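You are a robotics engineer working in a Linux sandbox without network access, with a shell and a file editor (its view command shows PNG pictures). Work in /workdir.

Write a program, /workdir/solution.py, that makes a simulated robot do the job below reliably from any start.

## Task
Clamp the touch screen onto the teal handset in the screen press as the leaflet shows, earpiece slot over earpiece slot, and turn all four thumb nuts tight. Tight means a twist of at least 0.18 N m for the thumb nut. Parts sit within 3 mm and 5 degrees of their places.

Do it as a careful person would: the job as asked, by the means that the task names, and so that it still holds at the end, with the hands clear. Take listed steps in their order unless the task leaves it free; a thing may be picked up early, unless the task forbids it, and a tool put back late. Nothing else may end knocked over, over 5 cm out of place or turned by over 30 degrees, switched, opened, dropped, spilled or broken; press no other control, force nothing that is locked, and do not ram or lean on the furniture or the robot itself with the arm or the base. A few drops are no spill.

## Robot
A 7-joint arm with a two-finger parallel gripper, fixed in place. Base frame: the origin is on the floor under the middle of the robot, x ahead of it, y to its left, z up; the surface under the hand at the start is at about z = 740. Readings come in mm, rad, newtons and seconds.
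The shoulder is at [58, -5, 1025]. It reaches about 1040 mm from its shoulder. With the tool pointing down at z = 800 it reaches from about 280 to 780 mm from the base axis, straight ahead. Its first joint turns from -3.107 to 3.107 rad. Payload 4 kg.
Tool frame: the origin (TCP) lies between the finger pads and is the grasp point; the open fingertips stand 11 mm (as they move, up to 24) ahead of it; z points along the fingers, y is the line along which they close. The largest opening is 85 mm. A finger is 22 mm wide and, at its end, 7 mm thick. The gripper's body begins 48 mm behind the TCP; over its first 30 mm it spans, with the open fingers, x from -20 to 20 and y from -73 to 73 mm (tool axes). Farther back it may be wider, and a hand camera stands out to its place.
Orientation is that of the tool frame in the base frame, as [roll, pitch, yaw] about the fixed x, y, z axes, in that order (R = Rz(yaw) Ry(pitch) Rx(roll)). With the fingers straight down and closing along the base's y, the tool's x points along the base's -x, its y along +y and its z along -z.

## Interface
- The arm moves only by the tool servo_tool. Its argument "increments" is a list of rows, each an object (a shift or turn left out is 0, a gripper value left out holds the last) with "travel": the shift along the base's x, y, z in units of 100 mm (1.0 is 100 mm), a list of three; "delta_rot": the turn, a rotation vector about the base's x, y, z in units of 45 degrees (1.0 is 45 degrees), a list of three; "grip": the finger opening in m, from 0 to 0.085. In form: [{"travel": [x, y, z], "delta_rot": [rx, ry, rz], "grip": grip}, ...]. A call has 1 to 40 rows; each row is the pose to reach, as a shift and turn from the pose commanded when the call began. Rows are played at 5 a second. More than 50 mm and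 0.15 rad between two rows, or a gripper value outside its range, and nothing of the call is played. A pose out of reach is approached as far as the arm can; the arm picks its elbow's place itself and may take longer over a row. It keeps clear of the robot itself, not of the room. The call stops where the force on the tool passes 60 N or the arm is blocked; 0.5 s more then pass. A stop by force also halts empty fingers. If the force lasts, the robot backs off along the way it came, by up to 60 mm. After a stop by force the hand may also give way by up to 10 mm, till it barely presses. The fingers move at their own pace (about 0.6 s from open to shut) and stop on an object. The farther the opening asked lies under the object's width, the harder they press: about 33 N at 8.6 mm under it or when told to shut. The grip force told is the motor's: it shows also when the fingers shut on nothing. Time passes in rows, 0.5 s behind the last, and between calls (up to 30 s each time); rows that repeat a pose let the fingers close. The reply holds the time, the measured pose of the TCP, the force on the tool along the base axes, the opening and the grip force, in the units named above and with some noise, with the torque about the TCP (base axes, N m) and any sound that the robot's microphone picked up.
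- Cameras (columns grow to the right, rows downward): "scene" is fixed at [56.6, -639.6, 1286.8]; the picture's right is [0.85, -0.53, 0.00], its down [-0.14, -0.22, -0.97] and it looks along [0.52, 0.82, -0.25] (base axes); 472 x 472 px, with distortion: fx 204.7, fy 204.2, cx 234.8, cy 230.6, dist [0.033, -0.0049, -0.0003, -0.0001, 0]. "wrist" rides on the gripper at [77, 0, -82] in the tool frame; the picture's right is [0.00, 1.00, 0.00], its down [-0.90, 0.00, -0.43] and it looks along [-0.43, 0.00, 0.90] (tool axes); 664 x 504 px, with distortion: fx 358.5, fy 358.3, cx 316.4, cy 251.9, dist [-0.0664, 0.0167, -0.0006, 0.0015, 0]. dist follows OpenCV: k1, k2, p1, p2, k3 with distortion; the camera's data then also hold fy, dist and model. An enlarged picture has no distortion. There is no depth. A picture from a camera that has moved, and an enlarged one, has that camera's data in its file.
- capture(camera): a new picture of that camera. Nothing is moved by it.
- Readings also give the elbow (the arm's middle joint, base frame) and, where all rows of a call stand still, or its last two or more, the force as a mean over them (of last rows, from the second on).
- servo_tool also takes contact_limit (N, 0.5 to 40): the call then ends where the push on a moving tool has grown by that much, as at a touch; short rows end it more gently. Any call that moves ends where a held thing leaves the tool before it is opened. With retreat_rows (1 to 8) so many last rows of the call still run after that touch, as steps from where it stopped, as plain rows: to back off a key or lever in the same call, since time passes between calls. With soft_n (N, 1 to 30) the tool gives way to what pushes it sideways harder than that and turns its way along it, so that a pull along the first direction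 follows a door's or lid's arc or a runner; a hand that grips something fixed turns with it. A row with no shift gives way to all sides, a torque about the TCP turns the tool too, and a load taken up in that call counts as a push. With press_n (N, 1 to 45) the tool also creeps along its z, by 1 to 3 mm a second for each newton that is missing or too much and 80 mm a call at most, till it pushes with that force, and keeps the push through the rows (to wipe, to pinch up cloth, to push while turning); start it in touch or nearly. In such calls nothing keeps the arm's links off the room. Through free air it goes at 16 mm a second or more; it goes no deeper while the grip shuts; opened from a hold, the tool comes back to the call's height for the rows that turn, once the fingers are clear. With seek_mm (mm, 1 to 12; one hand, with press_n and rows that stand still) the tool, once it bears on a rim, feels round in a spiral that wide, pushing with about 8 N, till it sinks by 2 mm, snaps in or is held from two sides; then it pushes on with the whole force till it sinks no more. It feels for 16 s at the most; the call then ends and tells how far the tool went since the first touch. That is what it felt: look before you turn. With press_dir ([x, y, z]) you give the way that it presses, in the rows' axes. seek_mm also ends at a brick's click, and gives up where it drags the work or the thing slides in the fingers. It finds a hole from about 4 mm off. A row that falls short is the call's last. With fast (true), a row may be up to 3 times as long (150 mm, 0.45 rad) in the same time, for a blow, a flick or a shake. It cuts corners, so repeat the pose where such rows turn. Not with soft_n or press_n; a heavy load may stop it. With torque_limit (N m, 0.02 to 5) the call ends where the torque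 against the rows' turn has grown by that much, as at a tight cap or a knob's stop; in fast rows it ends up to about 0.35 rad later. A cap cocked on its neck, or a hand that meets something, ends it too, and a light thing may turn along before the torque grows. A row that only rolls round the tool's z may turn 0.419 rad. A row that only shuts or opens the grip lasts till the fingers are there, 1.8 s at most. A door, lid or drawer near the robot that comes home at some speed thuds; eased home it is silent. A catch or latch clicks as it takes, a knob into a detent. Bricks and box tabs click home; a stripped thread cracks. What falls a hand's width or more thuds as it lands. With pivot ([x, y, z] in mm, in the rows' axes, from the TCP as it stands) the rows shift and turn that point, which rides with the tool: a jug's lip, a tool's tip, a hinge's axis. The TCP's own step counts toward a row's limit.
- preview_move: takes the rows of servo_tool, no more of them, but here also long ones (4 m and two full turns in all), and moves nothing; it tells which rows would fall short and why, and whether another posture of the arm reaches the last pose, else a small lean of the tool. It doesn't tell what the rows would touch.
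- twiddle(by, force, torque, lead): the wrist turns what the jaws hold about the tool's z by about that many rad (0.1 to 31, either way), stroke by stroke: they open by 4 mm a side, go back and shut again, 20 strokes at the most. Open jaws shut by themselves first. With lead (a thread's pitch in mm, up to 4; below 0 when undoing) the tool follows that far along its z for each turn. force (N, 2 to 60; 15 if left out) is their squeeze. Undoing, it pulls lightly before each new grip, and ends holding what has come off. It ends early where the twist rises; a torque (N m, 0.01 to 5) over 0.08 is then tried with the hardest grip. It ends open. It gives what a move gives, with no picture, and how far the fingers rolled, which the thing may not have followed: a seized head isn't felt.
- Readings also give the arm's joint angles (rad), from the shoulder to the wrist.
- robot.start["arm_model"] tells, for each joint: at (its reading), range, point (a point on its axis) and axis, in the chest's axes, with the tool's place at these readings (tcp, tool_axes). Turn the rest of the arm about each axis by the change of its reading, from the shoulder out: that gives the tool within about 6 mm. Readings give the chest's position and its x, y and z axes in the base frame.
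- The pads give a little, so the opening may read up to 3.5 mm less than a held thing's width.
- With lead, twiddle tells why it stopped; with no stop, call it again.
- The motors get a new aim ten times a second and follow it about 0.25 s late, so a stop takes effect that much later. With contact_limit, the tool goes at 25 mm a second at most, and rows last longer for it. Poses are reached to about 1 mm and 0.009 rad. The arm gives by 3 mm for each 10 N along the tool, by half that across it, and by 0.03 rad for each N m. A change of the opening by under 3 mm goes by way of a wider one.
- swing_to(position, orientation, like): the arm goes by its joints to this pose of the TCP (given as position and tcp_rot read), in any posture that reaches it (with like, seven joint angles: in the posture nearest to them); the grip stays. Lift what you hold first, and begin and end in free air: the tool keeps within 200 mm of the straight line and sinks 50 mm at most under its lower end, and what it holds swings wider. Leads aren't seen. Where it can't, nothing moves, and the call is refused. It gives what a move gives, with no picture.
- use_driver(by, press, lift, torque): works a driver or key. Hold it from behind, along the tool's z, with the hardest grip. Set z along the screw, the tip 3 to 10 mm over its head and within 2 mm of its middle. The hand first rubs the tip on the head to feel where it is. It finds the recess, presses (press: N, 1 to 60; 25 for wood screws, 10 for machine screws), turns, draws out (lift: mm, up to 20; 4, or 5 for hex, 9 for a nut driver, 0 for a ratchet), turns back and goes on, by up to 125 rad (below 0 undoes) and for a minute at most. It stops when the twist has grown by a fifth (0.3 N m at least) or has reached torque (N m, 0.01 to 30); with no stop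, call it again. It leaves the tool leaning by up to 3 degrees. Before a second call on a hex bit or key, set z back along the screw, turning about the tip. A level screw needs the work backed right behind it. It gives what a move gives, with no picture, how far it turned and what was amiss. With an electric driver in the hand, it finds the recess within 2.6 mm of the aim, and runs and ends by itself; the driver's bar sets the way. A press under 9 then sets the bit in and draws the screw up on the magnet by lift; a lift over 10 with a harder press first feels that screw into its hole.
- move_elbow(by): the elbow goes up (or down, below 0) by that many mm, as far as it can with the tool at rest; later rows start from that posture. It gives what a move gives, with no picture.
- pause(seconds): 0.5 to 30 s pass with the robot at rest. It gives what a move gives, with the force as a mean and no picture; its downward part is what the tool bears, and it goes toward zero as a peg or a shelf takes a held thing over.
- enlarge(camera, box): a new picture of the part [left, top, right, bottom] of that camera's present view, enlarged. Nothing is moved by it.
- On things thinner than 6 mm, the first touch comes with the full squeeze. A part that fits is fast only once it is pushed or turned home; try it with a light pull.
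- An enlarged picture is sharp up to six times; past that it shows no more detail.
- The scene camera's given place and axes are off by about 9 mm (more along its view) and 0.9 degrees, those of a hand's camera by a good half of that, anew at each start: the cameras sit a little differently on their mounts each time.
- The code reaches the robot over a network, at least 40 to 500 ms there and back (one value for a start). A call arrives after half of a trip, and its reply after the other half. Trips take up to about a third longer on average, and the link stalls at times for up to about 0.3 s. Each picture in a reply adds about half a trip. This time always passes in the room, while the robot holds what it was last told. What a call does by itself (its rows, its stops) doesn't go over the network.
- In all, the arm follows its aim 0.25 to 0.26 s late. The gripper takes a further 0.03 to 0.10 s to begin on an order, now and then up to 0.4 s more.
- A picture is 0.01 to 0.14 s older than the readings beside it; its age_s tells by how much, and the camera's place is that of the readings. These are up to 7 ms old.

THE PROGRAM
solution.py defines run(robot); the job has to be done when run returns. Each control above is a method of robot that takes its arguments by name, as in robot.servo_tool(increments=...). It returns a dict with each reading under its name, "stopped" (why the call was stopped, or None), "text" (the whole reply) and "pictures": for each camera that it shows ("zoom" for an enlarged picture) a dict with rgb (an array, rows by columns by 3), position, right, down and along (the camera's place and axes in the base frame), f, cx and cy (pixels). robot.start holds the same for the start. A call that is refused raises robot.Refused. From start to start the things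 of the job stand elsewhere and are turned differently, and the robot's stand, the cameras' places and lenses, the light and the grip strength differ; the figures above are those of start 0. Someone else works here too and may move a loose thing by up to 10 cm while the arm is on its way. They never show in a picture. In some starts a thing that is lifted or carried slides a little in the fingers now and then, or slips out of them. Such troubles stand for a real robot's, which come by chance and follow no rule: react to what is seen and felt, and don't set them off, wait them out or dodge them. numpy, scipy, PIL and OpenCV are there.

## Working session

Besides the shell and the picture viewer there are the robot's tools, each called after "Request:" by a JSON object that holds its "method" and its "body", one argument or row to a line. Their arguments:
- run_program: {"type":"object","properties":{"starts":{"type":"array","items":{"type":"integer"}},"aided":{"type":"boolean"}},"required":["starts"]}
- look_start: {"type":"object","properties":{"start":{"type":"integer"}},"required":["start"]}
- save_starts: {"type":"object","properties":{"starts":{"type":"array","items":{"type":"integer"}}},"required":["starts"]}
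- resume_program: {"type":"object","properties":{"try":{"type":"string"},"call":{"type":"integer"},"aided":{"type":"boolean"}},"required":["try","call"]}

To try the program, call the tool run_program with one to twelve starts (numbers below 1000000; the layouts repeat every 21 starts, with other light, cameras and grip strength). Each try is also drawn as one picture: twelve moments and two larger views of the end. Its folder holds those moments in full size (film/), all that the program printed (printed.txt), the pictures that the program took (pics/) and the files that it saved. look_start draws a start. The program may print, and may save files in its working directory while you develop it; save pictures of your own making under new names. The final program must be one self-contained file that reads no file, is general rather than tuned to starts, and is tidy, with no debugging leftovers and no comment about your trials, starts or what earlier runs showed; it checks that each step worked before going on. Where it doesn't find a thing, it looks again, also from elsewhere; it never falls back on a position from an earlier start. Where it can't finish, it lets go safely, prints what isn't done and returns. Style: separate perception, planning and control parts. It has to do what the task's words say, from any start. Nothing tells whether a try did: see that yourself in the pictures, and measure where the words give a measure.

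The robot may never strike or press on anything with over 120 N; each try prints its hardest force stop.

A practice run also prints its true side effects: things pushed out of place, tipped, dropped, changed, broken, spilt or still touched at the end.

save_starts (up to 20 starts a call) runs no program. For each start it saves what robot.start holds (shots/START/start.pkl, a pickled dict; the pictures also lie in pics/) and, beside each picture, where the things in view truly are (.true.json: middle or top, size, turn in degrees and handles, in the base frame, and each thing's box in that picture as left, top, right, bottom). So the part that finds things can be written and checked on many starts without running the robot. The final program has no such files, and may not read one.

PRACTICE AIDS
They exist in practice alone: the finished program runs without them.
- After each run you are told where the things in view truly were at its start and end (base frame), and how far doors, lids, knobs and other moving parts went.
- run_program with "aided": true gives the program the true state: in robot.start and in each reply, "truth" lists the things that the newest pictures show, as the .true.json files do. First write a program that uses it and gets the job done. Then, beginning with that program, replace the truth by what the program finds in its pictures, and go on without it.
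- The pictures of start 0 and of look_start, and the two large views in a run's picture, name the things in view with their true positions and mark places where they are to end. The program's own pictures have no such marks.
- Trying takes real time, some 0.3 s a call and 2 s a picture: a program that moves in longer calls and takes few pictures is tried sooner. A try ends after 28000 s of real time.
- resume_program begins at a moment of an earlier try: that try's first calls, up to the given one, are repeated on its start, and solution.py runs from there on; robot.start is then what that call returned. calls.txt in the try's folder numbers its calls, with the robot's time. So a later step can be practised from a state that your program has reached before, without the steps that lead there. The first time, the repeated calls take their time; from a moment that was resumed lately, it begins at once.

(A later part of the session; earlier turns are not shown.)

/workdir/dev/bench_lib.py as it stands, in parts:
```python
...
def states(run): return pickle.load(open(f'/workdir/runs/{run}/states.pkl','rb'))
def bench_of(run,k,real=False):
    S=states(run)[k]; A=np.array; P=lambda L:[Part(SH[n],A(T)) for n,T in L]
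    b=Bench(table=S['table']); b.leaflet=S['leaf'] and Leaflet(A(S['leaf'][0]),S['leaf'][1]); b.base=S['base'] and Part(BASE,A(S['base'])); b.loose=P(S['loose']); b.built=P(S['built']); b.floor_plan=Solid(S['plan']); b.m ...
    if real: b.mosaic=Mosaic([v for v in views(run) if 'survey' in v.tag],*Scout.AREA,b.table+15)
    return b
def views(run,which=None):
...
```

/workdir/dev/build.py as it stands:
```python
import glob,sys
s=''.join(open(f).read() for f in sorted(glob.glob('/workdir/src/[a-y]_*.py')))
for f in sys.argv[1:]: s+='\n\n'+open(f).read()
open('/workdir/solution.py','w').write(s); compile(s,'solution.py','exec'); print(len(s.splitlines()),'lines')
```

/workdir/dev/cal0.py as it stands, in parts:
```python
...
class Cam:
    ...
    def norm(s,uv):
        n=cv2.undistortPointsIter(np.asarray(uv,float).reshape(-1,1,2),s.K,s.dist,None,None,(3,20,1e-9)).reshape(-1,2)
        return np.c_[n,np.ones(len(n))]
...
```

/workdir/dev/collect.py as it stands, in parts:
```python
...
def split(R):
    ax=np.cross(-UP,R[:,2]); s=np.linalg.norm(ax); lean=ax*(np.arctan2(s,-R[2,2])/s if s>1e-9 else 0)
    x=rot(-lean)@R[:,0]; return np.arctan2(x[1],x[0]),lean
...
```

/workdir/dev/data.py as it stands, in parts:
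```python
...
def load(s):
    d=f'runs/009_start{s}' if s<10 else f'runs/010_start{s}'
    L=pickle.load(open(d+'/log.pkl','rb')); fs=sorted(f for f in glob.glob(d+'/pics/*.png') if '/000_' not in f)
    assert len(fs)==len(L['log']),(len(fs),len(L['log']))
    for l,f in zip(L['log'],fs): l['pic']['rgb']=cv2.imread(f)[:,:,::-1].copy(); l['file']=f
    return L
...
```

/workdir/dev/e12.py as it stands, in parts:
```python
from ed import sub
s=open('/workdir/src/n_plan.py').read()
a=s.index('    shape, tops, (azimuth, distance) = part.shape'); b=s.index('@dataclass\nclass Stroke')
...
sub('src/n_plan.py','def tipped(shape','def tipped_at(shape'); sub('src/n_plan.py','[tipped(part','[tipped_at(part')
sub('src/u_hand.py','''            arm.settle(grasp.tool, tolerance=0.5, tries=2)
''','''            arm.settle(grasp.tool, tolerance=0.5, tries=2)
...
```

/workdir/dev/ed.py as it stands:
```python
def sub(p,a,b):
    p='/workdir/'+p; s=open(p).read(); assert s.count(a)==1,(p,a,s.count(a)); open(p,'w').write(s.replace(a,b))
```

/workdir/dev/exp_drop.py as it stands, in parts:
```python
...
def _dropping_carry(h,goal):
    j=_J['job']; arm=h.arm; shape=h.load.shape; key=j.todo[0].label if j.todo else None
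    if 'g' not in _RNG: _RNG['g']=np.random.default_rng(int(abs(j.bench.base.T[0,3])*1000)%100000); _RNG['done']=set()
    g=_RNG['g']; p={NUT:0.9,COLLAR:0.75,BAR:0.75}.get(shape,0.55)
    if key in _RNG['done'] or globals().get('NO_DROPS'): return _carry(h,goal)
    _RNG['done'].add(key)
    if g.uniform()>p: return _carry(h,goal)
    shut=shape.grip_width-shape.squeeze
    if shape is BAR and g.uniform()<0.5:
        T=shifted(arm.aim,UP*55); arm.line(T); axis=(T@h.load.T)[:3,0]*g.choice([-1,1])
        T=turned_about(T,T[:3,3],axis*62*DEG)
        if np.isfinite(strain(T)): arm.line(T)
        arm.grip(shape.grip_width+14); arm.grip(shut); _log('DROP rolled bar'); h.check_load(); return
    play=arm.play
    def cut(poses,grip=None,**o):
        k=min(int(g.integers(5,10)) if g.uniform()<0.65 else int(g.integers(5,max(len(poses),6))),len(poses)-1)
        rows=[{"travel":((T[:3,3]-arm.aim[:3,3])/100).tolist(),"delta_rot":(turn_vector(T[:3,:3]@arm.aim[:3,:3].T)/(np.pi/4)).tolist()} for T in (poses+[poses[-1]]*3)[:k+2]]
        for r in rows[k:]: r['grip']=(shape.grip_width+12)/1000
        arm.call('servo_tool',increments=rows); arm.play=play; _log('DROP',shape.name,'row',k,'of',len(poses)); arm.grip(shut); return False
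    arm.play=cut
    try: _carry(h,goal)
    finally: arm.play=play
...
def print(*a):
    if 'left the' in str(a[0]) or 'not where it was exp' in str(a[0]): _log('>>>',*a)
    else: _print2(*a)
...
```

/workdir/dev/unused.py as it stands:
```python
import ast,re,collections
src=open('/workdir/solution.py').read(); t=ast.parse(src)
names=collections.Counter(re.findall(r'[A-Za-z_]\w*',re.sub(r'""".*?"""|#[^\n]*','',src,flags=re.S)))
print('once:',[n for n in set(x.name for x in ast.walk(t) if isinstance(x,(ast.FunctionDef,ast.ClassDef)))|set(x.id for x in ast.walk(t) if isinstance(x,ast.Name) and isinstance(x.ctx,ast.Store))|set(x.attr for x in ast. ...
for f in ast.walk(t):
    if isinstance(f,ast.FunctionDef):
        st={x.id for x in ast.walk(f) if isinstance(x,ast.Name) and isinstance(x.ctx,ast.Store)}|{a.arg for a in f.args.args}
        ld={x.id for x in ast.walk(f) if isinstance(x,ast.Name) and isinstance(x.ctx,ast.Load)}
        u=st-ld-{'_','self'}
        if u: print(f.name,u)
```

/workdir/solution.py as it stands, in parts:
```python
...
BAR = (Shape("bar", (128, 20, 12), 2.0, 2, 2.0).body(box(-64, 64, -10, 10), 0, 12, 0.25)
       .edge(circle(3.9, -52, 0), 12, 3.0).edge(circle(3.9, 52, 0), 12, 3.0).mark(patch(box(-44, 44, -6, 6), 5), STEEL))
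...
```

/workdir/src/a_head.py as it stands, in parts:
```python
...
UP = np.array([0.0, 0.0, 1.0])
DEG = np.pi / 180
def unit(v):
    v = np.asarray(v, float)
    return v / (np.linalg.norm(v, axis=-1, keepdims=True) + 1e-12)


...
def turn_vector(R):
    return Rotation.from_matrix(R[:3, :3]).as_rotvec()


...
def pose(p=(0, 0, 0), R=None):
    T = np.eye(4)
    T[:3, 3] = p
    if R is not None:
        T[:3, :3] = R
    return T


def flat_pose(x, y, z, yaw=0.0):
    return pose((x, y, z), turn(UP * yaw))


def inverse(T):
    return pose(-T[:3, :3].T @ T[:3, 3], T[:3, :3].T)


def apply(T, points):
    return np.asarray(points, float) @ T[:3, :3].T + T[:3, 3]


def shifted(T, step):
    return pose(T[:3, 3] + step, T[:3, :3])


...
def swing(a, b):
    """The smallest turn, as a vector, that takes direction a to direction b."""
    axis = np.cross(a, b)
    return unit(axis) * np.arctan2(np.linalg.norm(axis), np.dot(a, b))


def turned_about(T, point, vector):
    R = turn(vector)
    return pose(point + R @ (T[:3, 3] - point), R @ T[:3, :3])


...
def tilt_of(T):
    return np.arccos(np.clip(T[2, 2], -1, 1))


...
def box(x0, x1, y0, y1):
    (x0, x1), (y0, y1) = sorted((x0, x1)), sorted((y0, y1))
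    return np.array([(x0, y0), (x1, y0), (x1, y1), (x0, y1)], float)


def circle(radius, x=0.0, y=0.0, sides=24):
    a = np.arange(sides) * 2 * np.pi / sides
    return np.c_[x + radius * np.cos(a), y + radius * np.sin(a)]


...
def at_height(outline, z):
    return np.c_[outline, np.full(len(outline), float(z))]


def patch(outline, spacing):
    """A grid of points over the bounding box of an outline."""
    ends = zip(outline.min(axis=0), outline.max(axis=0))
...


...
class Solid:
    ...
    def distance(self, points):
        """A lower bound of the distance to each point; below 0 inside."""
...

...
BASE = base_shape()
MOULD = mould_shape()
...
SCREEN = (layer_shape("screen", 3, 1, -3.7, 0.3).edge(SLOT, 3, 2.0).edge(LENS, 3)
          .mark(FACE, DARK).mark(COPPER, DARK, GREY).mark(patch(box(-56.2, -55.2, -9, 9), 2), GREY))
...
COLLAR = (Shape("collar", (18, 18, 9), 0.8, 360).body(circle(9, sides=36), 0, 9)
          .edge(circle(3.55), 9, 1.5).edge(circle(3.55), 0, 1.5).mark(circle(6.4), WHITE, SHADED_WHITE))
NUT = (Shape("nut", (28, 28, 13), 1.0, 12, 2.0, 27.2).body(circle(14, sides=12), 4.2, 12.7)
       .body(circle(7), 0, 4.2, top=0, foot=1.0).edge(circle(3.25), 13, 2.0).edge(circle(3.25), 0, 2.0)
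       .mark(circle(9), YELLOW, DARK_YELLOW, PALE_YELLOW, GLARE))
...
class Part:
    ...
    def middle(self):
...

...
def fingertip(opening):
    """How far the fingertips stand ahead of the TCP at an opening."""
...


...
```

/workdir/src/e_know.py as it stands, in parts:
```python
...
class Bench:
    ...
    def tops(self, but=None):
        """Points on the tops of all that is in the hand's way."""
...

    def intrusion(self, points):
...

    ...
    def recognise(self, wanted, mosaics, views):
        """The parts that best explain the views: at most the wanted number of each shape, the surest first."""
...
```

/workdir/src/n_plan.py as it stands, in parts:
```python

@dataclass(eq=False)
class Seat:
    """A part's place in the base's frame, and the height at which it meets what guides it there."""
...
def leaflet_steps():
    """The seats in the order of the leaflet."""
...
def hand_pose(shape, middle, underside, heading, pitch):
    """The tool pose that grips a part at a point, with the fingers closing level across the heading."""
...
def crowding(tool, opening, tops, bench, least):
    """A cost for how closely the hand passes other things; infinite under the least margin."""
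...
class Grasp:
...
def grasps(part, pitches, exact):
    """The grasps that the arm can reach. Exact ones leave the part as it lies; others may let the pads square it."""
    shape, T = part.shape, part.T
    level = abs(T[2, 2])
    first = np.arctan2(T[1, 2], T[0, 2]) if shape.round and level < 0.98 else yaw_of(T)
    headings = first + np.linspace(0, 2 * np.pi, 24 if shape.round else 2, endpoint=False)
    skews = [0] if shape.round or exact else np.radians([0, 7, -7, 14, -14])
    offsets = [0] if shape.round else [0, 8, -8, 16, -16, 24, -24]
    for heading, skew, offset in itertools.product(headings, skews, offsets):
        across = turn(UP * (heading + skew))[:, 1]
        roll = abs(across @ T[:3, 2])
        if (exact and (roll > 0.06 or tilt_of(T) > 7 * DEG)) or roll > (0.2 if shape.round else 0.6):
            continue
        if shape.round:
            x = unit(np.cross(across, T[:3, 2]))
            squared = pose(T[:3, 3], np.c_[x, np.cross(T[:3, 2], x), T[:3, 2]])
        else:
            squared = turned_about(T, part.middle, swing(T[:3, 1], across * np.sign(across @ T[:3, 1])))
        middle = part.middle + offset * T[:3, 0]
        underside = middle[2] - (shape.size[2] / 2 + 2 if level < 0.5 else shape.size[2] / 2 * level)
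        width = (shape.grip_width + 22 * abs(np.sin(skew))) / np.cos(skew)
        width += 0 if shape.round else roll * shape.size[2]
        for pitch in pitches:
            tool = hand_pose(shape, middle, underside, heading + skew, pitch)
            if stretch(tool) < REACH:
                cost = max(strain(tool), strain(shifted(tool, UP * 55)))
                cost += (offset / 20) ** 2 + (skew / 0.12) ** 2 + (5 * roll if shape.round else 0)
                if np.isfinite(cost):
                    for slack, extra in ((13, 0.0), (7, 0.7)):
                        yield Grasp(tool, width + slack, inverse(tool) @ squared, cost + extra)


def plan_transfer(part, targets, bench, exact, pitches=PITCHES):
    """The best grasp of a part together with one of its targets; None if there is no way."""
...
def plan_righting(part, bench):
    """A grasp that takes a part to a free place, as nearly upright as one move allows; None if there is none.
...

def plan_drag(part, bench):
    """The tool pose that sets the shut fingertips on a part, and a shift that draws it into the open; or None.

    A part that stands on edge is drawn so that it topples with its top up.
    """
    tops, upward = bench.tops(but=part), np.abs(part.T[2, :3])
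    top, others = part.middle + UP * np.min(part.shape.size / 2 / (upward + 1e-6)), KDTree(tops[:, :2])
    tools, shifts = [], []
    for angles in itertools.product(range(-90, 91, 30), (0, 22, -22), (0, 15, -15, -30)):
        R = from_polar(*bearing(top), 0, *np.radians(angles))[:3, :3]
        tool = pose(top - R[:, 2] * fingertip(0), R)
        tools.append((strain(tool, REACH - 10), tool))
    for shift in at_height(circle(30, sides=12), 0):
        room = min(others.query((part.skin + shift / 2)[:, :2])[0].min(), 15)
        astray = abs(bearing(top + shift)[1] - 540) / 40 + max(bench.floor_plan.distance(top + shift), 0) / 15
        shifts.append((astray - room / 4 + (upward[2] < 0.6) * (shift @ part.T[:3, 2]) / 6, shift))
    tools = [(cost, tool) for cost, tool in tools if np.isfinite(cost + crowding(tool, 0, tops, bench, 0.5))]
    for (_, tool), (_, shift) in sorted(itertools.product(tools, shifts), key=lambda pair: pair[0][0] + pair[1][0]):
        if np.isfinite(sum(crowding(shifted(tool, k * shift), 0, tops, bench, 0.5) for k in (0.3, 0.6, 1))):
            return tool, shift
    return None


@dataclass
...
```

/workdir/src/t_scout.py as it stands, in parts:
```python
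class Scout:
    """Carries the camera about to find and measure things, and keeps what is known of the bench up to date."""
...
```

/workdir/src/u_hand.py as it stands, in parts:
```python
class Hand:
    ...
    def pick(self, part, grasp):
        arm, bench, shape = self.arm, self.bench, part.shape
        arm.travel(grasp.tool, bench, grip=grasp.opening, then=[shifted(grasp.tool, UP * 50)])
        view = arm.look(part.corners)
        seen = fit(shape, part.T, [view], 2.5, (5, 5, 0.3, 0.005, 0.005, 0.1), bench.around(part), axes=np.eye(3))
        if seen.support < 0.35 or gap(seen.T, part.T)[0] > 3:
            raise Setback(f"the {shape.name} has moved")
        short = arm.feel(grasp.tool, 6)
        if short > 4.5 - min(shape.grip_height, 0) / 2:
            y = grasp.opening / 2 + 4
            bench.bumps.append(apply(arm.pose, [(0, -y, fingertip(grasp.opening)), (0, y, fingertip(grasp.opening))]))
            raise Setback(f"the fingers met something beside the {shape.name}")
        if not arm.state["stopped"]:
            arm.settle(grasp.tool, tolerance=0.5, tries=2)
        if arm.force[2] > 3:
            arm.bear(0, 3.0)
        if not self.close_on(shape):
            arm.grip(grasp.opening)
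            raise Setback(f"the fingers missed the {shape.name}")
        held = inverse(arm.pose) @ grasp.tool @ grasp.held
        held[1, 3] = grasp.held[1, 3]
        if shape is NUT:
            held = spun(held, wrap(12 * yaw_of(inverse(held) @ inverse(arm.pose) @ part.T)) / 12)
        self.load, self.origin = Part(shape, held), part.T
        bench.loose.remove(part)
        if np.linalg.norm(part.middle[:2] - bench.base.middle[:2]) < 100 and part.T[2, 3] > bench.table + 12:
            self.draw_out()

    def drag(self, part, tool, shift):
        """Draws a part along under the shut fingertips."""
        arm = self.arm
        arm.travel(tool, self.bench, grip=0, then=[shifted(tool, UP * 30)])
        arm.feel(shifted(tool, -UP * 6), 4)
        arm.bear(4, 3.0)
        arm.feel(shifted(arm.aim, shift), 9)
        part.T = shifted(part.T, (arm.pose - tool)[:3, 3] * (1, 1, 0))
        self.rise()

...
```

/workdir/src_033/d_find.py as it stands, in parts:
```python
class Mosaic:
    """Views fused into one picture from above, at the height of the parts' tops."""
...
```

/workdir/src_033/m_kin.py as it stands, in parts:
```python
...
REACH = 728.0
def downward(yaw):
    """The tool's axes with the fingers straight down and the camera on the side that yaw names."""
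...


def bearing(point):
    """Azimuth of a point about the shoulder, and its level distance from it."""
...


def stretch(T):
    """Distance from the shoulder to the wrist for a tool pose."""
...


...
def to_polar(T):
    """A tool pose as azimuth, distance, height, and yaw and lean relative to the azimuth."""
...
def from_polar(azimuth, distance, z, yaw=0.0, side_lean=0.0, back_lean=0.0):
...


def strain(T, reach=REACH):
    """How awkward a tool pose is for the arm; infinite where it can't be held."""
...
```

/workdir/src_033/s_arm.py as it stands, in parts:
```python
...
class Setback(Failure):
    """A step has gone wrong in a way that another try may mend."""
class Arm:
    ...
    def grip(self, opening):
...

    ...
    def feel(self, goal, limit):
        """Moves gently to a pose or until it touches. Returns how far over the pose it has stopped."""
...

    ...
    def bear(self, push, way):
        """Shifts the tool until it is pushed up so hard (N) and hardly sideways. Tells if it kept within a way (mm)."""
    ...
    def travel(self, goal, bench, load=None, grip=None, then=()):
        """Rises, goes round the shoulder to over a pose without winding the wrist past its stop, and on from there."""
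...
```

```bash
cd /workdir; cat > dev/e41.py <<'E'
from ed import sub
sub('src/n_plan.py','''    """The grasps that the arm can reach. Exact ones leave the part as it lies; others may let the pads square it."""
''','''    """The grasps that the arm can reach. Exact ones leave the part as it lies; others may let the pads square it.

    A wide part that lies with one side raised is gripped with the hand rolled likewise.
    """
''')
sub('src/n_plan.py','''        width += 0 if shape.round else roll * shape.size[2]
        for pitch in pitches:
            tool = hand_pose(shape, middle, underside, heading + skew, pitch)
            if stretch(tool) < REACH:
                cost = max(strain(tool), strain(shifted(tool, UP * 55)))
                cost += (offset / 20) ** 2 + (skew / 0.12) ** 2 + (5 * roll if shape.round else 0)
                if np.isfinite(cost):
                    for slack, extra in ((13, 0.0), (7, 0.7)):
                        yield Grasp(tool, width + slack, inverse(tool) @ squared, cost + extra)
''','''        width += 0 if shape.round else roll * shape.size[2]
        raised = swing(unit(T[:3, 1] * (1, 1, 0)), T[:3, 1]) * (0.85 if shape.size[1] > 30 and roll > 0.06 else 0)
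        for pitch in pitches:
            tool = hand_pose(shape, middle, underside, heading + skew, pitch)
            held, tool = inverse(tool) @ squared, turned_about(tool, part.middle, raised)
            if stretch(tool) < REACH:
                cost = max(strain(tool), strain(shifted(tool, UP * 55)))
                cost += (offset / 20) ** 2 + (skew / 0.12) ** 2 + (5 * roll if shape.round else 0)
                if np.isfinite(cost):
                    for slack, extra in ((13, 0.0), (7, 0.7)):
                        yield Grasp(tool, width + slack, held, cost + extra)
''')
sub('src/n_plan.py','''    tops, upward = bench.tops(but=part), np.abs(part.T[2, :3])
    top, others = part.middle + UP * np.min(part.shape.size / 2 / (upward + 1e-6)), KDTree(tops[:, :2])
    tools, shifts = [], []
    for angles in itertools.product(range(-90, 91, 30), (0, 22, -22), (0, 15, -15, -30)):
        R = from_polar(*bearing(top), 0, *np.radians(angles))[:3, :3]
        tool = pose(top - R[:, 2] * fingertip(0), R)
        tools.append((strain(tool, REACH - 10), tool))
    for shift in at_height(circle(30, sides=12), 0):
        room = min(others.query((part.skin + shift / 2)[:, :2])[0].min(), 15)
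        astray = abs(bearing(top + shift)[1] - 540) / 40 + max(bench.floor_plan.distance(top + shift), 0) / 15
        shifts.append((astray - room / 4 + (upward[2] < 0.6) * (shift @ part.T[:3, 2]) / 6, shift))
    tools = [(cost, tool) for cost, tool in tools if np.isfinite(cost + crowding(tool, 0, tops, bench, 0.5))]
    for (_, tool), (_, shift) in sorted(itertools.product(tools, shifts), key=lambda pair: pair[0][0] + pair[1][0]):
''','''    tops, upward = bench.tops(but=part), np.abs(part.T[2, :3])
    top, others = part.middle + UP * np.min(part.shape.size / 2 / (upward + 1e-6)), KDTree(tops[:, :2])
    spots = at_height(np.vstack([(0, 0), circle(5.5, sides=8)]), 0)
    tools, shifts = [], []
    for spot, *angles in itertools.product(spots, range(-90, 91, 30), (0, 22, -22), (0, 15, -15, -30)):
        R = from_polar(*bearing(top), 0, *np.radians(angles))[:3, :3]
        lowest = np.r_[np.tanh(-8 * R[2, :2]) * (10, 6), fingertip(0)]
        tool = pose(top + spot - R @ lowest, R)
        cost = strain(tool, REACH - 10) + np.linalg.norm(spot) / 3
        if np.isfinite(cost) and np.isfinite(crowding(tool, 0, tops, bench, 0.5)):
            tools.append((cost, tool))
    for shift in at_height(circle(30, sides=12), 0):
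        if bench.floor_plan.distance(top + shift) < max(bench.floor_plan.distance(top), 0):
            room = min(others.query((part.skin + shift / 2)[:, :2])[0].min(), 15)
            topple = (upward[2] < 0.6) * (shift @ part.T[:3, 2])
            shifts.append((abs(bearing(top + shift)[1] - 540) / 40 - room / 4 + topple / 6, shift))
    for (_, tool), (_, shift) in sorted(itertools.product(tools, shifts), key=lambda pair: pair[0][0] + pair[1][0]):
''')
sub('src/u_hand.py','''        short = arm.feel(grasp.tool, 6)
        if short > 4.5 - min(shape.grip_height, 0) / 2:
            y = grasp.opening / 2 + 4
            bench.bumps.append(apply(arm.pose, [(0, -y, fingertip(grasp.opening)), (0, y, fingertip(grasp.opening))]))
            raise Setback(f"the fingers met something beside the {shape.name}")
''','''        if arm.feel(grasp.tool, 6) > 4.5 - min(shape.grip_height, 0) / 2:
            self.shun(grasp)
            raise Setback(f"the fingers met something beside the {shape.name}")
''')
sub('src/u_hand.py','''            arm.grip(grasp.opening)
            raise Setback(f"the fingers missed the {shape.name}")
''','''            arm.grip(grasp.opening)
            self.shun(grasp)
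            raise Setback(f"the fingers missed the {shape.name}")
''')
sub('src/u_hand.py','''    def drag(self, part, tool, shift):
        """Draws a part along under the shut fingertips."""
        arm = self.arm
        arm.travel(tool, self.bench, grip=0, then=[shifted(tool, UP * 30)])
        arm.feel(shifted(tool, -UP * 6), 4)
        arm.bear(4, 3.0)
        arm.feel(shifted(arm.aim, shift), 9)
''','''    def shun(self, grasp):
        """Notes where the open fingertips are, so that the next grasp is another."""
        y, z = grasp.opening / 2 + 4, fingertip(grasp.opening) - 2
        self.bench.bumps.append(apply(self.arm.pose, [(0, -y, z), (0, y, z)]))

    def drag(self, part, tool, shift):
        """Draws a part along under the shut fingertips."""
        arm = self.arm
        arm.travel(tool, self.bench, grip=0, then=[shifted(tool, UP * 30)])
        if arm.feel(shifted(tool, -UP * 6), 4) > 12 or not arm.bear(7, 4.0):
            raise Setback(f"the fingertips didn't come to bear on the {part.shape.name}")
        arm.feel(shifted(arm.aim, shift), 12)
''')
E
cd dev && python3 e41.py && cd .. && cat > dev/t_drag.py <<'E'
exec(open('/workdir/dev/bench_lib.py').read())
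def show(b,part):
    b.loose.append(part); t=time.time(); g=plan_righting(part,b); t1=time.time()-t; d=plan_drag(part,b)
    print(part.shape.name,part.middle,'right',g and (to_polar(g.tool)*(1/DEG,1,1,1/DEG,1/DEG,1/DEG),round(g.cost,1)),'%.1fs'%t1,'drag',d and (to_polar(d[0])*(1/DEG,1,1,1/DEG,1/DEG,1/DEG),apply(d[0],UP*fingertip(0))-part.middle,d[1]@b.base.T[:3,:3]),'%.1fs'%(time.time()-t-t1)); b.loose.remove(part)
b=bench_of('034_start73',max(states('034_start73'))); b.loose=[p for p in b.loose if p.shape is not COLLAR]
show(b,Part(COLLAR,flat_pose(504.7,434.7,756.2)))
for x,y in ((-22,41),(22,-41),(22,41),(0,39),(0,-39),(-58,45),(58,-45),(76,44),(-38,39)):
    show(b,Part(COLLAR,b.base.T@flat_pose(x,y,16)))
for x,y in ((-15,45),(15,-45),(0,44),(62,-50)):
    show(b,Part(NUT,b.base.T@flat_pose(x,y,16)))
S=states('034_start76'); k=[k for k in S if S[k]['todo']==6][-1]; b=bench_of('034_start76',k); b.loose=[p for p in b.loose if np.linalg.norm(p.middle[:2]-(487,669))>20]
p=Part(COLLAR,flat_pose(487,669.5,740)); print(b.intrusion(p.middle),b.floor_plan.distance(p.middle)); show(b,p)
S=states('034_start69')
for k in S:
    b=bench_of('034_start69',k)
    for p in b.loose:
        if p.shape in(MOULD,SCREEN) and tilt_of(p.T)>0.1:
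            g=plan_righting(p,b); print(k,p.shape.name,tilt_of(p.T)/DEG,p.T[2,:2],g.tool[2,:2],apply(inverse(p.T)@g.tool,[(0,s*p.shape.grip_width/2,fingertip(p.shape.grip_width)) for s in(-1,1)]).ravel(), turn_vector(g.held@pose(R=downward(0)))/DEG,g.held[:3,3])
E
python3 dev/t_drag.py
```

```text
collar [504.7 434.7 760.7] right None 7.0s drag None 0.8s
collar [445.16 491.04 759.81] right None 8.4s drag None 0.9s
collar [534.99 466.74 759.86] right None 8.3s drag None 0.7s
collar [475.37 523.03 759.77] right None 9.9s drag None 1.0s
collar [461.72 505.66 759.8 ] right None 9.8s drag (array([ 52.33, 646.5 , 788.78,  -0.79, -22.  ,   0.3 ]), array([0.45, 0.45, 6.74]), array([-6.93, 29.19,  0.02])) 1.1s
collar [518.43 452.11 759.88] right None 11.3s drag (array([ 43.96, 647.83, 788.86,   0.65,  22.  ,   0.25]), array([1.61, 3.94, 6.74]), array([ -8.59, -28.74,  -0.04])) 1.1s
collar [417.54 467.61 759.84] right None 10.8s drag (array([ 53.04, 577.85, 789.93, -90.44,  21.77, -30.17]), array([-9.79,  8.62, 10.98]), array([-28.74,   8.59,  -0.02])) 1.4s
collar [562.61 490.16 759.83] right None 9.0s drag None 1.0s
collar [510.26 564.35 759.72] right None 5.7s drag (array([ 51.42, 725.11, 789.9 ,   0.  ,   0.  , -15.  ]), array([5.84, 7.31, 7.01]), array([-6.93, 29.19,  0.02])) 0.9s
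collar [435.63 478.03 759.83] right None 7.4s drag None 0.6s
nut [447.06 498.88 761.8 ] right None 7.0s drag None 0.9s
nut [533.09 458.9  761.87] right None 8.6s drag (array([ 44.12, 653.6 , 792.37,   0.01,   0.  ,   0.  ]), array([-3.89, -3.89,  6.5 ]), array([ -8.59, -28.74,  -0.04])) 1.1s
nut [458.08 509.1  761.79] right None 9.0s drag (array([ 51.98, 646.26, 792.29,   0.  ,   0.  ,   0.  ]), array([0. , 0. , 6.5]), array([-6.93, 29.19,  0.02])) 1.3s
nut [569.   489.64 761.83] right None 5.8s drag (array([ 43.89, 706.28, 792.33,   0.  ,   0.  ,   0.  ]), array([0. , 0. , 6.5]), array([  6.93, -29.19,  -0.02])) 0.7s
-72.72516377499494 -9.192824999999857
collar [487.  669.5 744.5] right (array([ 57.45, 793.02, 767.81,  17.55,   4.83, -15.25]), np.float64(1.7)) 1.2s drag (array([ 57.75, 796.37, 774.45,  59.72,  -0.07, -15.  ]), array([1.3 , 9.25, 6.78]), array([ -7.67, -29.  ,   0.03])) 1.0s
165 mould 10.750117182793533 [ 0.   -0.19] [-0.    0.16] [ -0.02  22.06   2.19   0.   -21.92   0.95] [-0.    0.16  0.  ] [ 0.01  0.   23.56]
180 mould 9.47959744086635 [ 0.   -0.16] [-0.    0.14] [ -0.01  22.05   2.1    0.   -21.93   1.01] [-0.    0.13  0.  ] [ 0.01  0.   23.54]
197 mould 8.202325217901338 [ 0.   -0.14] [-0.    0.12] [ -0.    22.05   2.01   0.   -21.94   1.07] [-0.    0.03  0.  ] [ 0.    0.   23.53]
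314 screen 7.505397161202737 [-0.1   0.09] [ 0.1  -0.07] [ 18.66  29.08  -3.08  19.08 -28.92  -2.29] [  0.   -11.65   0.  ] [-17.94  -0.    12.97]
329 screen 7.996223616922898 [-0.1  0.1] [ 0.1  -0.08] [ 18.63  29.09  -3.14  19.11 -28.9   -2.23] [  0.   -11.67   0.  ] [-17.93  -0.    12.97]
345 screen 7.280903693048662 [-0.09  0.08] [ 0.   -0.07] [ 16.29  29.04  -4.05  16.69 -28.95  -3.27] [ 0.  -5.4  0. ] [-16.07  -0.    14.22]
360 screen 7.257394823120883 [-0.09  0.09] [-0.19  0.07] [ 20.73 -28.9   -1.55  20.34  29.09  -2.34] [ -25.51   -0.   -178.18] [19.16  0.   11.79]
376 screen 7.475394288635772 [-0.09  0.09] [-0.1  -0.08] [ -2.22  28.91  -3.58  -1.81 -29.08  -2.74] [ 0.    0.67 -0.  ] [ 1.98 -0.   16.24]
```

```bash
cd /workdir; python3 - <<'E'
import re
s=open('src/n_plan.py').read()
a=s.index('def plan_drag'); b=s.index('@dataclass\nclass Stroke')
s=s[:a]+'''def pressing_poses(point):
    """Tool poses that set the lowest piece of the shut fingertips on or near a point, the easiest first."""
    face = at_height(patch(box(-10, 10, -6, 6), 11), fingertip(0))
    spots, tools = at_height(np.vstack([(0, 0), circle(5.5, sides=8)]), 0), []
    for angles in itertools.product(range(-90, 91, 15), (0, 22, -22), (0, 15, -15, -30)):
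        R = from_polar(*bearing(point), 0, *np.radians(angles))[:3, :3]
        for piece, spot in itertools.product(face[face @ R[2] < (face @ R[2]).min() + 1], spots):
            tool = pose(point + spot - R @ piece, R)
            tools.append((strain(tool, REACH - 10) + np.hypot(*piece[:2]) / 10 + np.linalg.norm(spot) / 4, tool))
    return [tool for cost, tool in sorted(tools, key=lambda pair: pair[0]) if np.isfinite(cost)]


def plan_drag(part, bench):
    """The tool pose that sets the shut fingertips on a part, and a shift that draws it into the open; or None.

    A part that stands on edge is drawn so that it topples with its top up.
    """
    tops, upward = bench.tops(but=part), np.abs(part.T[2, :3])
    top, others = part.middle + UP * np.min(part.shape.size / 2 / (upward + 1e-6)), KDTree(tops[:, :2])

    def cost(shift):
        room = min(others.query((part.skin + shift / 2)[:, :2])[0].min(), 15)
        return abs(bearing(top + shift)[1] - 540) / 40 - room / 4 + (upward[2] < 0.6) * (shift @ part.T[:3, 2]) / 6

    farthest = max(bench.floor_plan.distance(top), 0)
    shifts = [shift for shift in at_height(circle(30, sides=12), 0) if bench.floor_plan.distance(top + shift) < farthest]
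    shifts.sort(key=cost)
    for tool in pressing_poses(top):
        if np.isfinite(crowding(tool, 0, tops, bench, 0.8)):
            for shift in shifts:
                if all(np.isfinite(crowding(shifted(tool, k * shift), 0, tops, bench, 0.8)) for k in (0.3, 0.6, 1)):
                    return tool, shift
    return None


'''+s[b:]
open('src/n_plan.py','w').write(s)
E
sed -i 's/g=plan_righting(part,b); t1/g=None; t1/' dev/t_drag.py; python3 dev/t_drag.py | head -16; python3 -c "
exec(open('dev/bench_lib.py').read()); print(patch(box(-10, 10, -6, 6), 11))"
```

```text
collar [504.7 434.7 760.7] right None 0.0s drag (array([ 43.81, 637.4 , 789.19,   0.53,   0.  ,   0.  ]), array([15.23,  6.59,  4.5 ]), array([  6.93, -29.19,  -0.02])) 1.7s
collar [445.16 491.04 759.81] right None 0.0s drag (array([ 52.37, 639.56, 788.31,  -0.48,   0.  ,   0.  ]), array([ 5.34, 15.46,  4.5 ]), array([ 8.59, 28.74,  0.04])) 1.7s
collar [534.99 466.74 759.86] right None 0.0s drag (array([ 43.97, 655.95, 788.36,   0.52,   0.  ,   0.  ]), array([ -2.93, -11.29,   4.5 ]), array([ -8.59, -28.74,  -0.04])) 1.1s
collar [475.37 523.03 759.77] right None 0.0s drag (array([ 52.45, 654.56, 788.27,  -0.9 ,   0.  ,   0.  ]), array([-16.42,  -4.1 ,   4.5 ]), array([-6.93, 29.19,  0.02])) 1.5s
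collar [461.72 505.66 759.8 ] right None 0.0s drag (array([ 52.37, 650.19, 788.29,  -0.83,   0.  ,   0.  ]), array([-4.7 ,  9.23,  4.5 ]), array([-6.93, 29.19,  0.02])) 1.2s
collar [518.43 452.11 759.88] right None 0.0s drag (array([ 43.73, 647.86, 788.37,   0.87,   0.  ,   0.  ]), array([ 9.71, -4.27,  4.5 ]), array([ -8.59, -28.74,  -0.04])) 1.2s
collar [417.54 467.61 759.84] right None 0.0s drag (array([ 53.19, 578.67, 788.34,  -0.59,   0.  ,   0.  ]), array([-10.84,  -4.3 ,   4.5 ]), array([-28.74,   8.59,  -0.02])) 1.4s
collar [562.61 490.16 759.83] right None 0.0s drag (array([ 43.8 , 712.08, 788.33,   0.48,   0.  ,   0.  ]), array([11.35,  2.69,  4.5 ]), array([  6.93, -29.19,  -0.02])) 1.3s
collar [510.26 564.35 759.72] right None 0.0s drag (array([ 51.42, 725.41, 789.99,   0.  ,   0.  , -15.  ]), array([6.02, 7.55, 7.09]), array([-6.93, 29.19,  0.02])) 0.9s
collar [435.63 478.03 759.83] right None 0.0s drag None 4.4s
nut [447.06 498.88 761.8 ] right None 0.0s drag (array([ 52.19, 641.42, 792.3 ,   0.  ,   0.  ,   0.  ]), array([6.13, 7.9 , 6.5 ]), array([ 8.59, 28.74,  0.04])) 1.4s
nut [533.09 458.9  761.87] right None 0.0s drag (array([ 44.13, 649.1 , 792.37,   0.  ,   0.  ,   0.  ]), array([-7.18, -6.96,  6.5 ]), array([ -8.59, -28.74,  -0.04])) 1.2s
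nut [458.08 509.1  761.79] right None 0.0s drag (array([ 52.51, 646.29, 792.29,  -0.53,   0.  ,   0.  ]), array([-4.73,  3.7 ,  6.5 ]), array([-6.93, 29.19,  0.02])) 1.4s
nut [569.   489.64 761.83] right None 0.0s drag (array([ 43.07, 712.01, 792.33, -29.18,   0.  ,   0.  ]), array([11.15, -3.42,  6.5 ]), array([ -8.59, -28.74,  -0.04])) 1.9s
-72.72516377499494 -9.192824999999857
collar [487.  669.5 744.5] right None 0.0s drag (array([ 57.83, 796.25, 774.42,  29.64,  -0.09, -15.  ]), array([0.28, 9.74, 6.74]), array([ -7.67, -29.  ,   0.03])) 0.9s
[[-10.  -6.]
 [-10.   0.]
 [-10.   6.]
 [  0.  -6.]
 [  0.   0.]
 [  0.   6.]
 [ 10.  -6.]
 [ 10.   0.]
 [ 10.   6.]]
```

```bash
cd /workdir; cat > dev/t76.py <<'E'
exec(open('/workdir/dev/bench_lib.py').read())
S=states('034_start76')
for k in S:
    if S[k]['todo']==6:
        b=bench_of('034_start76',k); print(k,[(p.shape.name,p.middle.round().tolist()) for p in b.loose])
        p=[p for p in b.loose if p.shape is COLLAR][0]
        g=plan_righting(p,b); d=plan_drag(p,b); print(' ',p.middle,g and to_polar(g.tool),d and to_polar(d[0]))
E
python3 dev/t76.py; cat > dev/t_survey.py <<'E'
exec(open('/workdir/dev/bench_lib.py').read())
runs=sorted(glob.glob('/workdir/runs/02[45]_*')+glob.glob('/workdir/runs/03[34]_*'))
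for run in runs[int(sys.argv[1])::2]:
    run=run.split('/')[-1]; S=states(run); k=min(S); b=bench_of(run,k)
    old=[p for p in b.loose if p.shape is COLLAR]; b.loose=[]; b.base=None; b.floor_plan=None
    V=[v for v in views(run) if 'survey' in v.tag]; m=Mosaic(V,*Scout.AREA,b.table+15)
    want={**Counter(s.shape for s in leaflet_steps()),BASE:1}; want[COLLAR]=6
    found=b.recognise(want,[m],V); new=[p for p in found if p.shape is COLLAR]
    print(run,len(found),[round(min(np.linalg.norm(p.middle-o.middle) for o in old),1) for p in new],flush=True)
E
(python3 dev/t_survey.py 0 > /tmp/s0.txt 2>&1 &) ; timeout 560 python3 dev/t_survey.py 1 > /tmp/s1.txt 2>&1; sleep 5; cat /tmp/s0.txt /tmp/s1.txt
```

```text
566 [('nut', [561.0, 135.0, 749.0]), ('nut', [569.0, 268.0, 751.0]), ('nut', [455.0, 153.0, 746.0]), ('collar', [631.0, 567.0, 744.0]), ('nut', [724.0, 300.0, 744.0])]
  [631.   567.16 744.09] [  0.78 803.69 767.4   -0.    -0.    -0.28] [  0.78 798.   772.37  -1.57  -0.    -0.52]
582 [('collar', [485.0, 596.0, 745.0]), ('nut', [561.0, 135.0, 749.0]), ('nut', [569.0, 268.0, 751.0]), ('nut', [455.0, 153.0, 746.0]), ('nut', [724.0, 300.0, 744.0])]
  [485.31 595.53 744.51] None None
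604 [('nut', [561.0, 135.0, 749.0]), ('nut', [569.0, 268.0, 751.0]), ('nut', [455.0, 153.0, 746.0]), ('nut', [724.0, 300.0, 744.0]), ('collar', [487.0, 670.0, 744.0])]
  [487.05 669.51 744.  ] None [  1.01 796.28 773.92   0.52  -0.    -0.26]
614 [('nut', [561.0, 135.0, 749.0]), ('nut', [569.0, 268.0, 751.0]), ('nut', [455.0, 153.0, 746.0]), ('nut', [724.0, 300.0, 744.0]), ('collar', [487.0, 669.0, 744.0])]
  [486.92 669.25 744.38] None [  1.01 796.   774.3    0.52  -0.    -0.26]
623 [('nut', [561.0, 135.0, 749.0]), ('nut', [569.0, 268.0, 751.0]), ('nut', [455.0, 153.0, 746.0]), ('nut', [724.0, 300.0, 744.0]), ('collar', [487.0, 669.0, 745.0])]
  [486.86 669.25 744.74] None [  1.01 795.96 774.66   0.52  -0.    -0.26]
Still running in the background as job /tmp/bash_jobs.1000/a97a45fe85d6 (pid 3304).
```

```bash
cd /workdir; cat /tmp/s0.txt /tmp/s1.txt; pgrep -af t_survey; ls /tmp/bash_jobs.1000/a97a45fe85d6; grep -n "def pressing_poses" src/n_plan.py; grep -n "def shun" src/u_hand.py
```

```text
024_start47 16 [np.float64(0.0), np.float64(0.0), np.float64(0.0), np.float64(0.0)]
024_start51 16 [np.float64(0.0), np.float64(0.0), np.float64(0.0), np.float64(0.0)]
024_start54 18 [np.float64(0.0), np.float64(0.0), np.float64(0.0), np.float64(0.0), np.float64(530.4), np.float64(336.5)]
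024_start58 16 [np.float64(0.0), np.float64(0.0), np.float64(0.0), np.float64(0.0)]
025_start60 17 [np.float64(0.0), np.float64(0.0), np.float64(0.0), np.float64(0.0), np.float64(6.7)]
025_start63 18 [np.float64(0.0), np.float64(0.0), np.float64(0.0), np.float64(0.0), np.float64(291.3), np.float64(320.1)]
025_start65 16 [np.float64(0.0), np.float64(0.0), np.float64(0.0), np.float64(0.0)]
033_start47 18 [np.float64(0.0), np.float64(0.0), np.float64(0.0), np.float64(0.0), np.float64(7.7), np.float64(420.1)]
033_start67 16 [np.float64(0.0), np.float64(0.0), np.float64(0.0), np.float64(0.0)]
033_start70 17 [np.float64(0.0), np.float64(0.0), np.float64(0.0), np.float64(0.0), np.float64(233.0)]
033_start72 17 [np.float64(0.0), np.float64(0.0), np.float64(0.0), np.float64(0.0), np.float64(494.0)]
034_start69 16 [np.float64(0.0), np.float64(0.0), np.float64(0.0), np.float64(0.0)]
034_start73 17 [np.float64(0.0), np.float64(0.0), np.float64(0.0), np.float64(0.0), np.float64(365.5)]
034_start75 16 [np.float64(0.0), np.float64(0.0), np.float64(0.0), np.float64(0.0)]
024_start48 17 [np.float64(0.0), np.float64(0.0), np.float64(0.0), np.float64(0.0), np.float64(406.0)]
024_start52 17 [np.float64(0.0), np.float64(0.0), np.float64(0.0), np.float64(0.0), np.float64(366.2)]
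024_start57 16 [np.float64(0.0), np.float64(0.0), np.float64(0.0), np.float64(0.0)]
025_start59 16 [np.float64(0.0), np.float64(0.0), np.float64(0.0), np.float64(0.0), np.float64(703.2)]
025_start61 18 [np.float64(0.0), np.float64(0.0), np.float64(0.0), np.float64(0.0), np.float64(142.7), np.float64(463.1)]
025_start64 17 [np.float64(0.0), np.float64(0.0), np.float64(0.0), np.float64(0.0), np.float64(469.6)]
025_start66 16 [np.float64(0.0), np.float64(0.0), np.float64(0.0), np.float64(0.0)]
033_start65 16 [np.float64(0.0), np.float64(0.0), np.float64(0.0), np.float64(0.0)]
pid
rc
stderr
stdout
waiter
225:def pressing_poses(point):
58:    def shun(self, grasp):
```

```bash
cd /workdir; python3 - <<'E'
s=open('dev/exp_drop.py').read()
s=s.replace("if shape is BAR and g.uniform()<0.5:","if False:")
s=s.replace("k=min(int(g.integers(5,10)) if g.uniform()<0.65 else int(g.integers(5,max(len(poses),6))),len(poses)-1)","u=g.uniform(); k=min(int(g.integers(5,10)) if u<0.4 else (int(g.integers(5,max(len(poses),6))) if u<0.7 else len(poses)-int(g.integers(1,4))),len(poses)-1); k=max(k,1)")
s=s.replace("p={NUT:0.9,COLLAR:0.75,BAR:0.75}.get(shape,0.55)","p={NUT:0.5,COLLAR:0.6,BAR:0.7}.get(shape,0.55)")
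open('dev/exp_drop.py','w').write(s)
E
python3 dev/build.py; awk 'length>120' solution.py; python3 dev/unused.py; python3 - <<'E'
import pickle
S=pickle.load(open('/workdir/runs/025_start59/states.pkl','rb')); print(sorted(n for n,T in S[min(S)]['loose']))
E
```

```text
2085 lines
    shifts = [shift for shift in at_height(circle(30, sides=12), 0) if bench.floor_plan.distance(top + shift) < farthest]
once: []
['bar', 'bar', 'collar', 'collar', 'collar', 'collar', 'handset', 'mould', 'nut', 'nut', 'nut', 'nut', 'pad', 'screen']
```

```bash
cd /workdir; cat > dev/e42.py <<'E'
from ed import sub
sub('src/n_plan.py','''    farthest = max(bench.floor_plan.distance(top), 0)
    shifts = [shift for shift in at_height(circle(30, sides=12), 0) if bench.floor_plan.distance(top + shift) < farthest]
    shifts.sort(key=cost)
''','''    shifts = at_height(circle(30, sides=12), 0)
    shifts = sorted(shifts[bench.floor_plan.distance(top + shifts) < max(bench.floor_plan.distance(top), 0)], key=cost)
''')
E
cd dev; python3 e42.py; cd ..; python3 dev/build.py; awk 'length>120' solution.py; python3 dev/t_drag.py | head -2; python3 dev/build.py dev/trace.py dev/exp_drop.py
```

```text
2084 lines
collar [504.7 434.7 760.7] right None 0.0s drag (array([ 43.81, 637.4 , 789.19,   0.53,   0.  ,   0.  ]), array([15.23,  6.59,  4.5 ]), array([  6.93, -29.19,  -0.02])) 1.8s
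collar [445.16 491.04 759.81] right None 0.0s drag (array([ 52.37, 639.56, 788.31,  -0.48,   0.  ,   0.  ]), array([ 5.34, 15.46,  4.5 ]), array([ 8.59, 28.74,  0.04])) 1.8s
2223 lines
```

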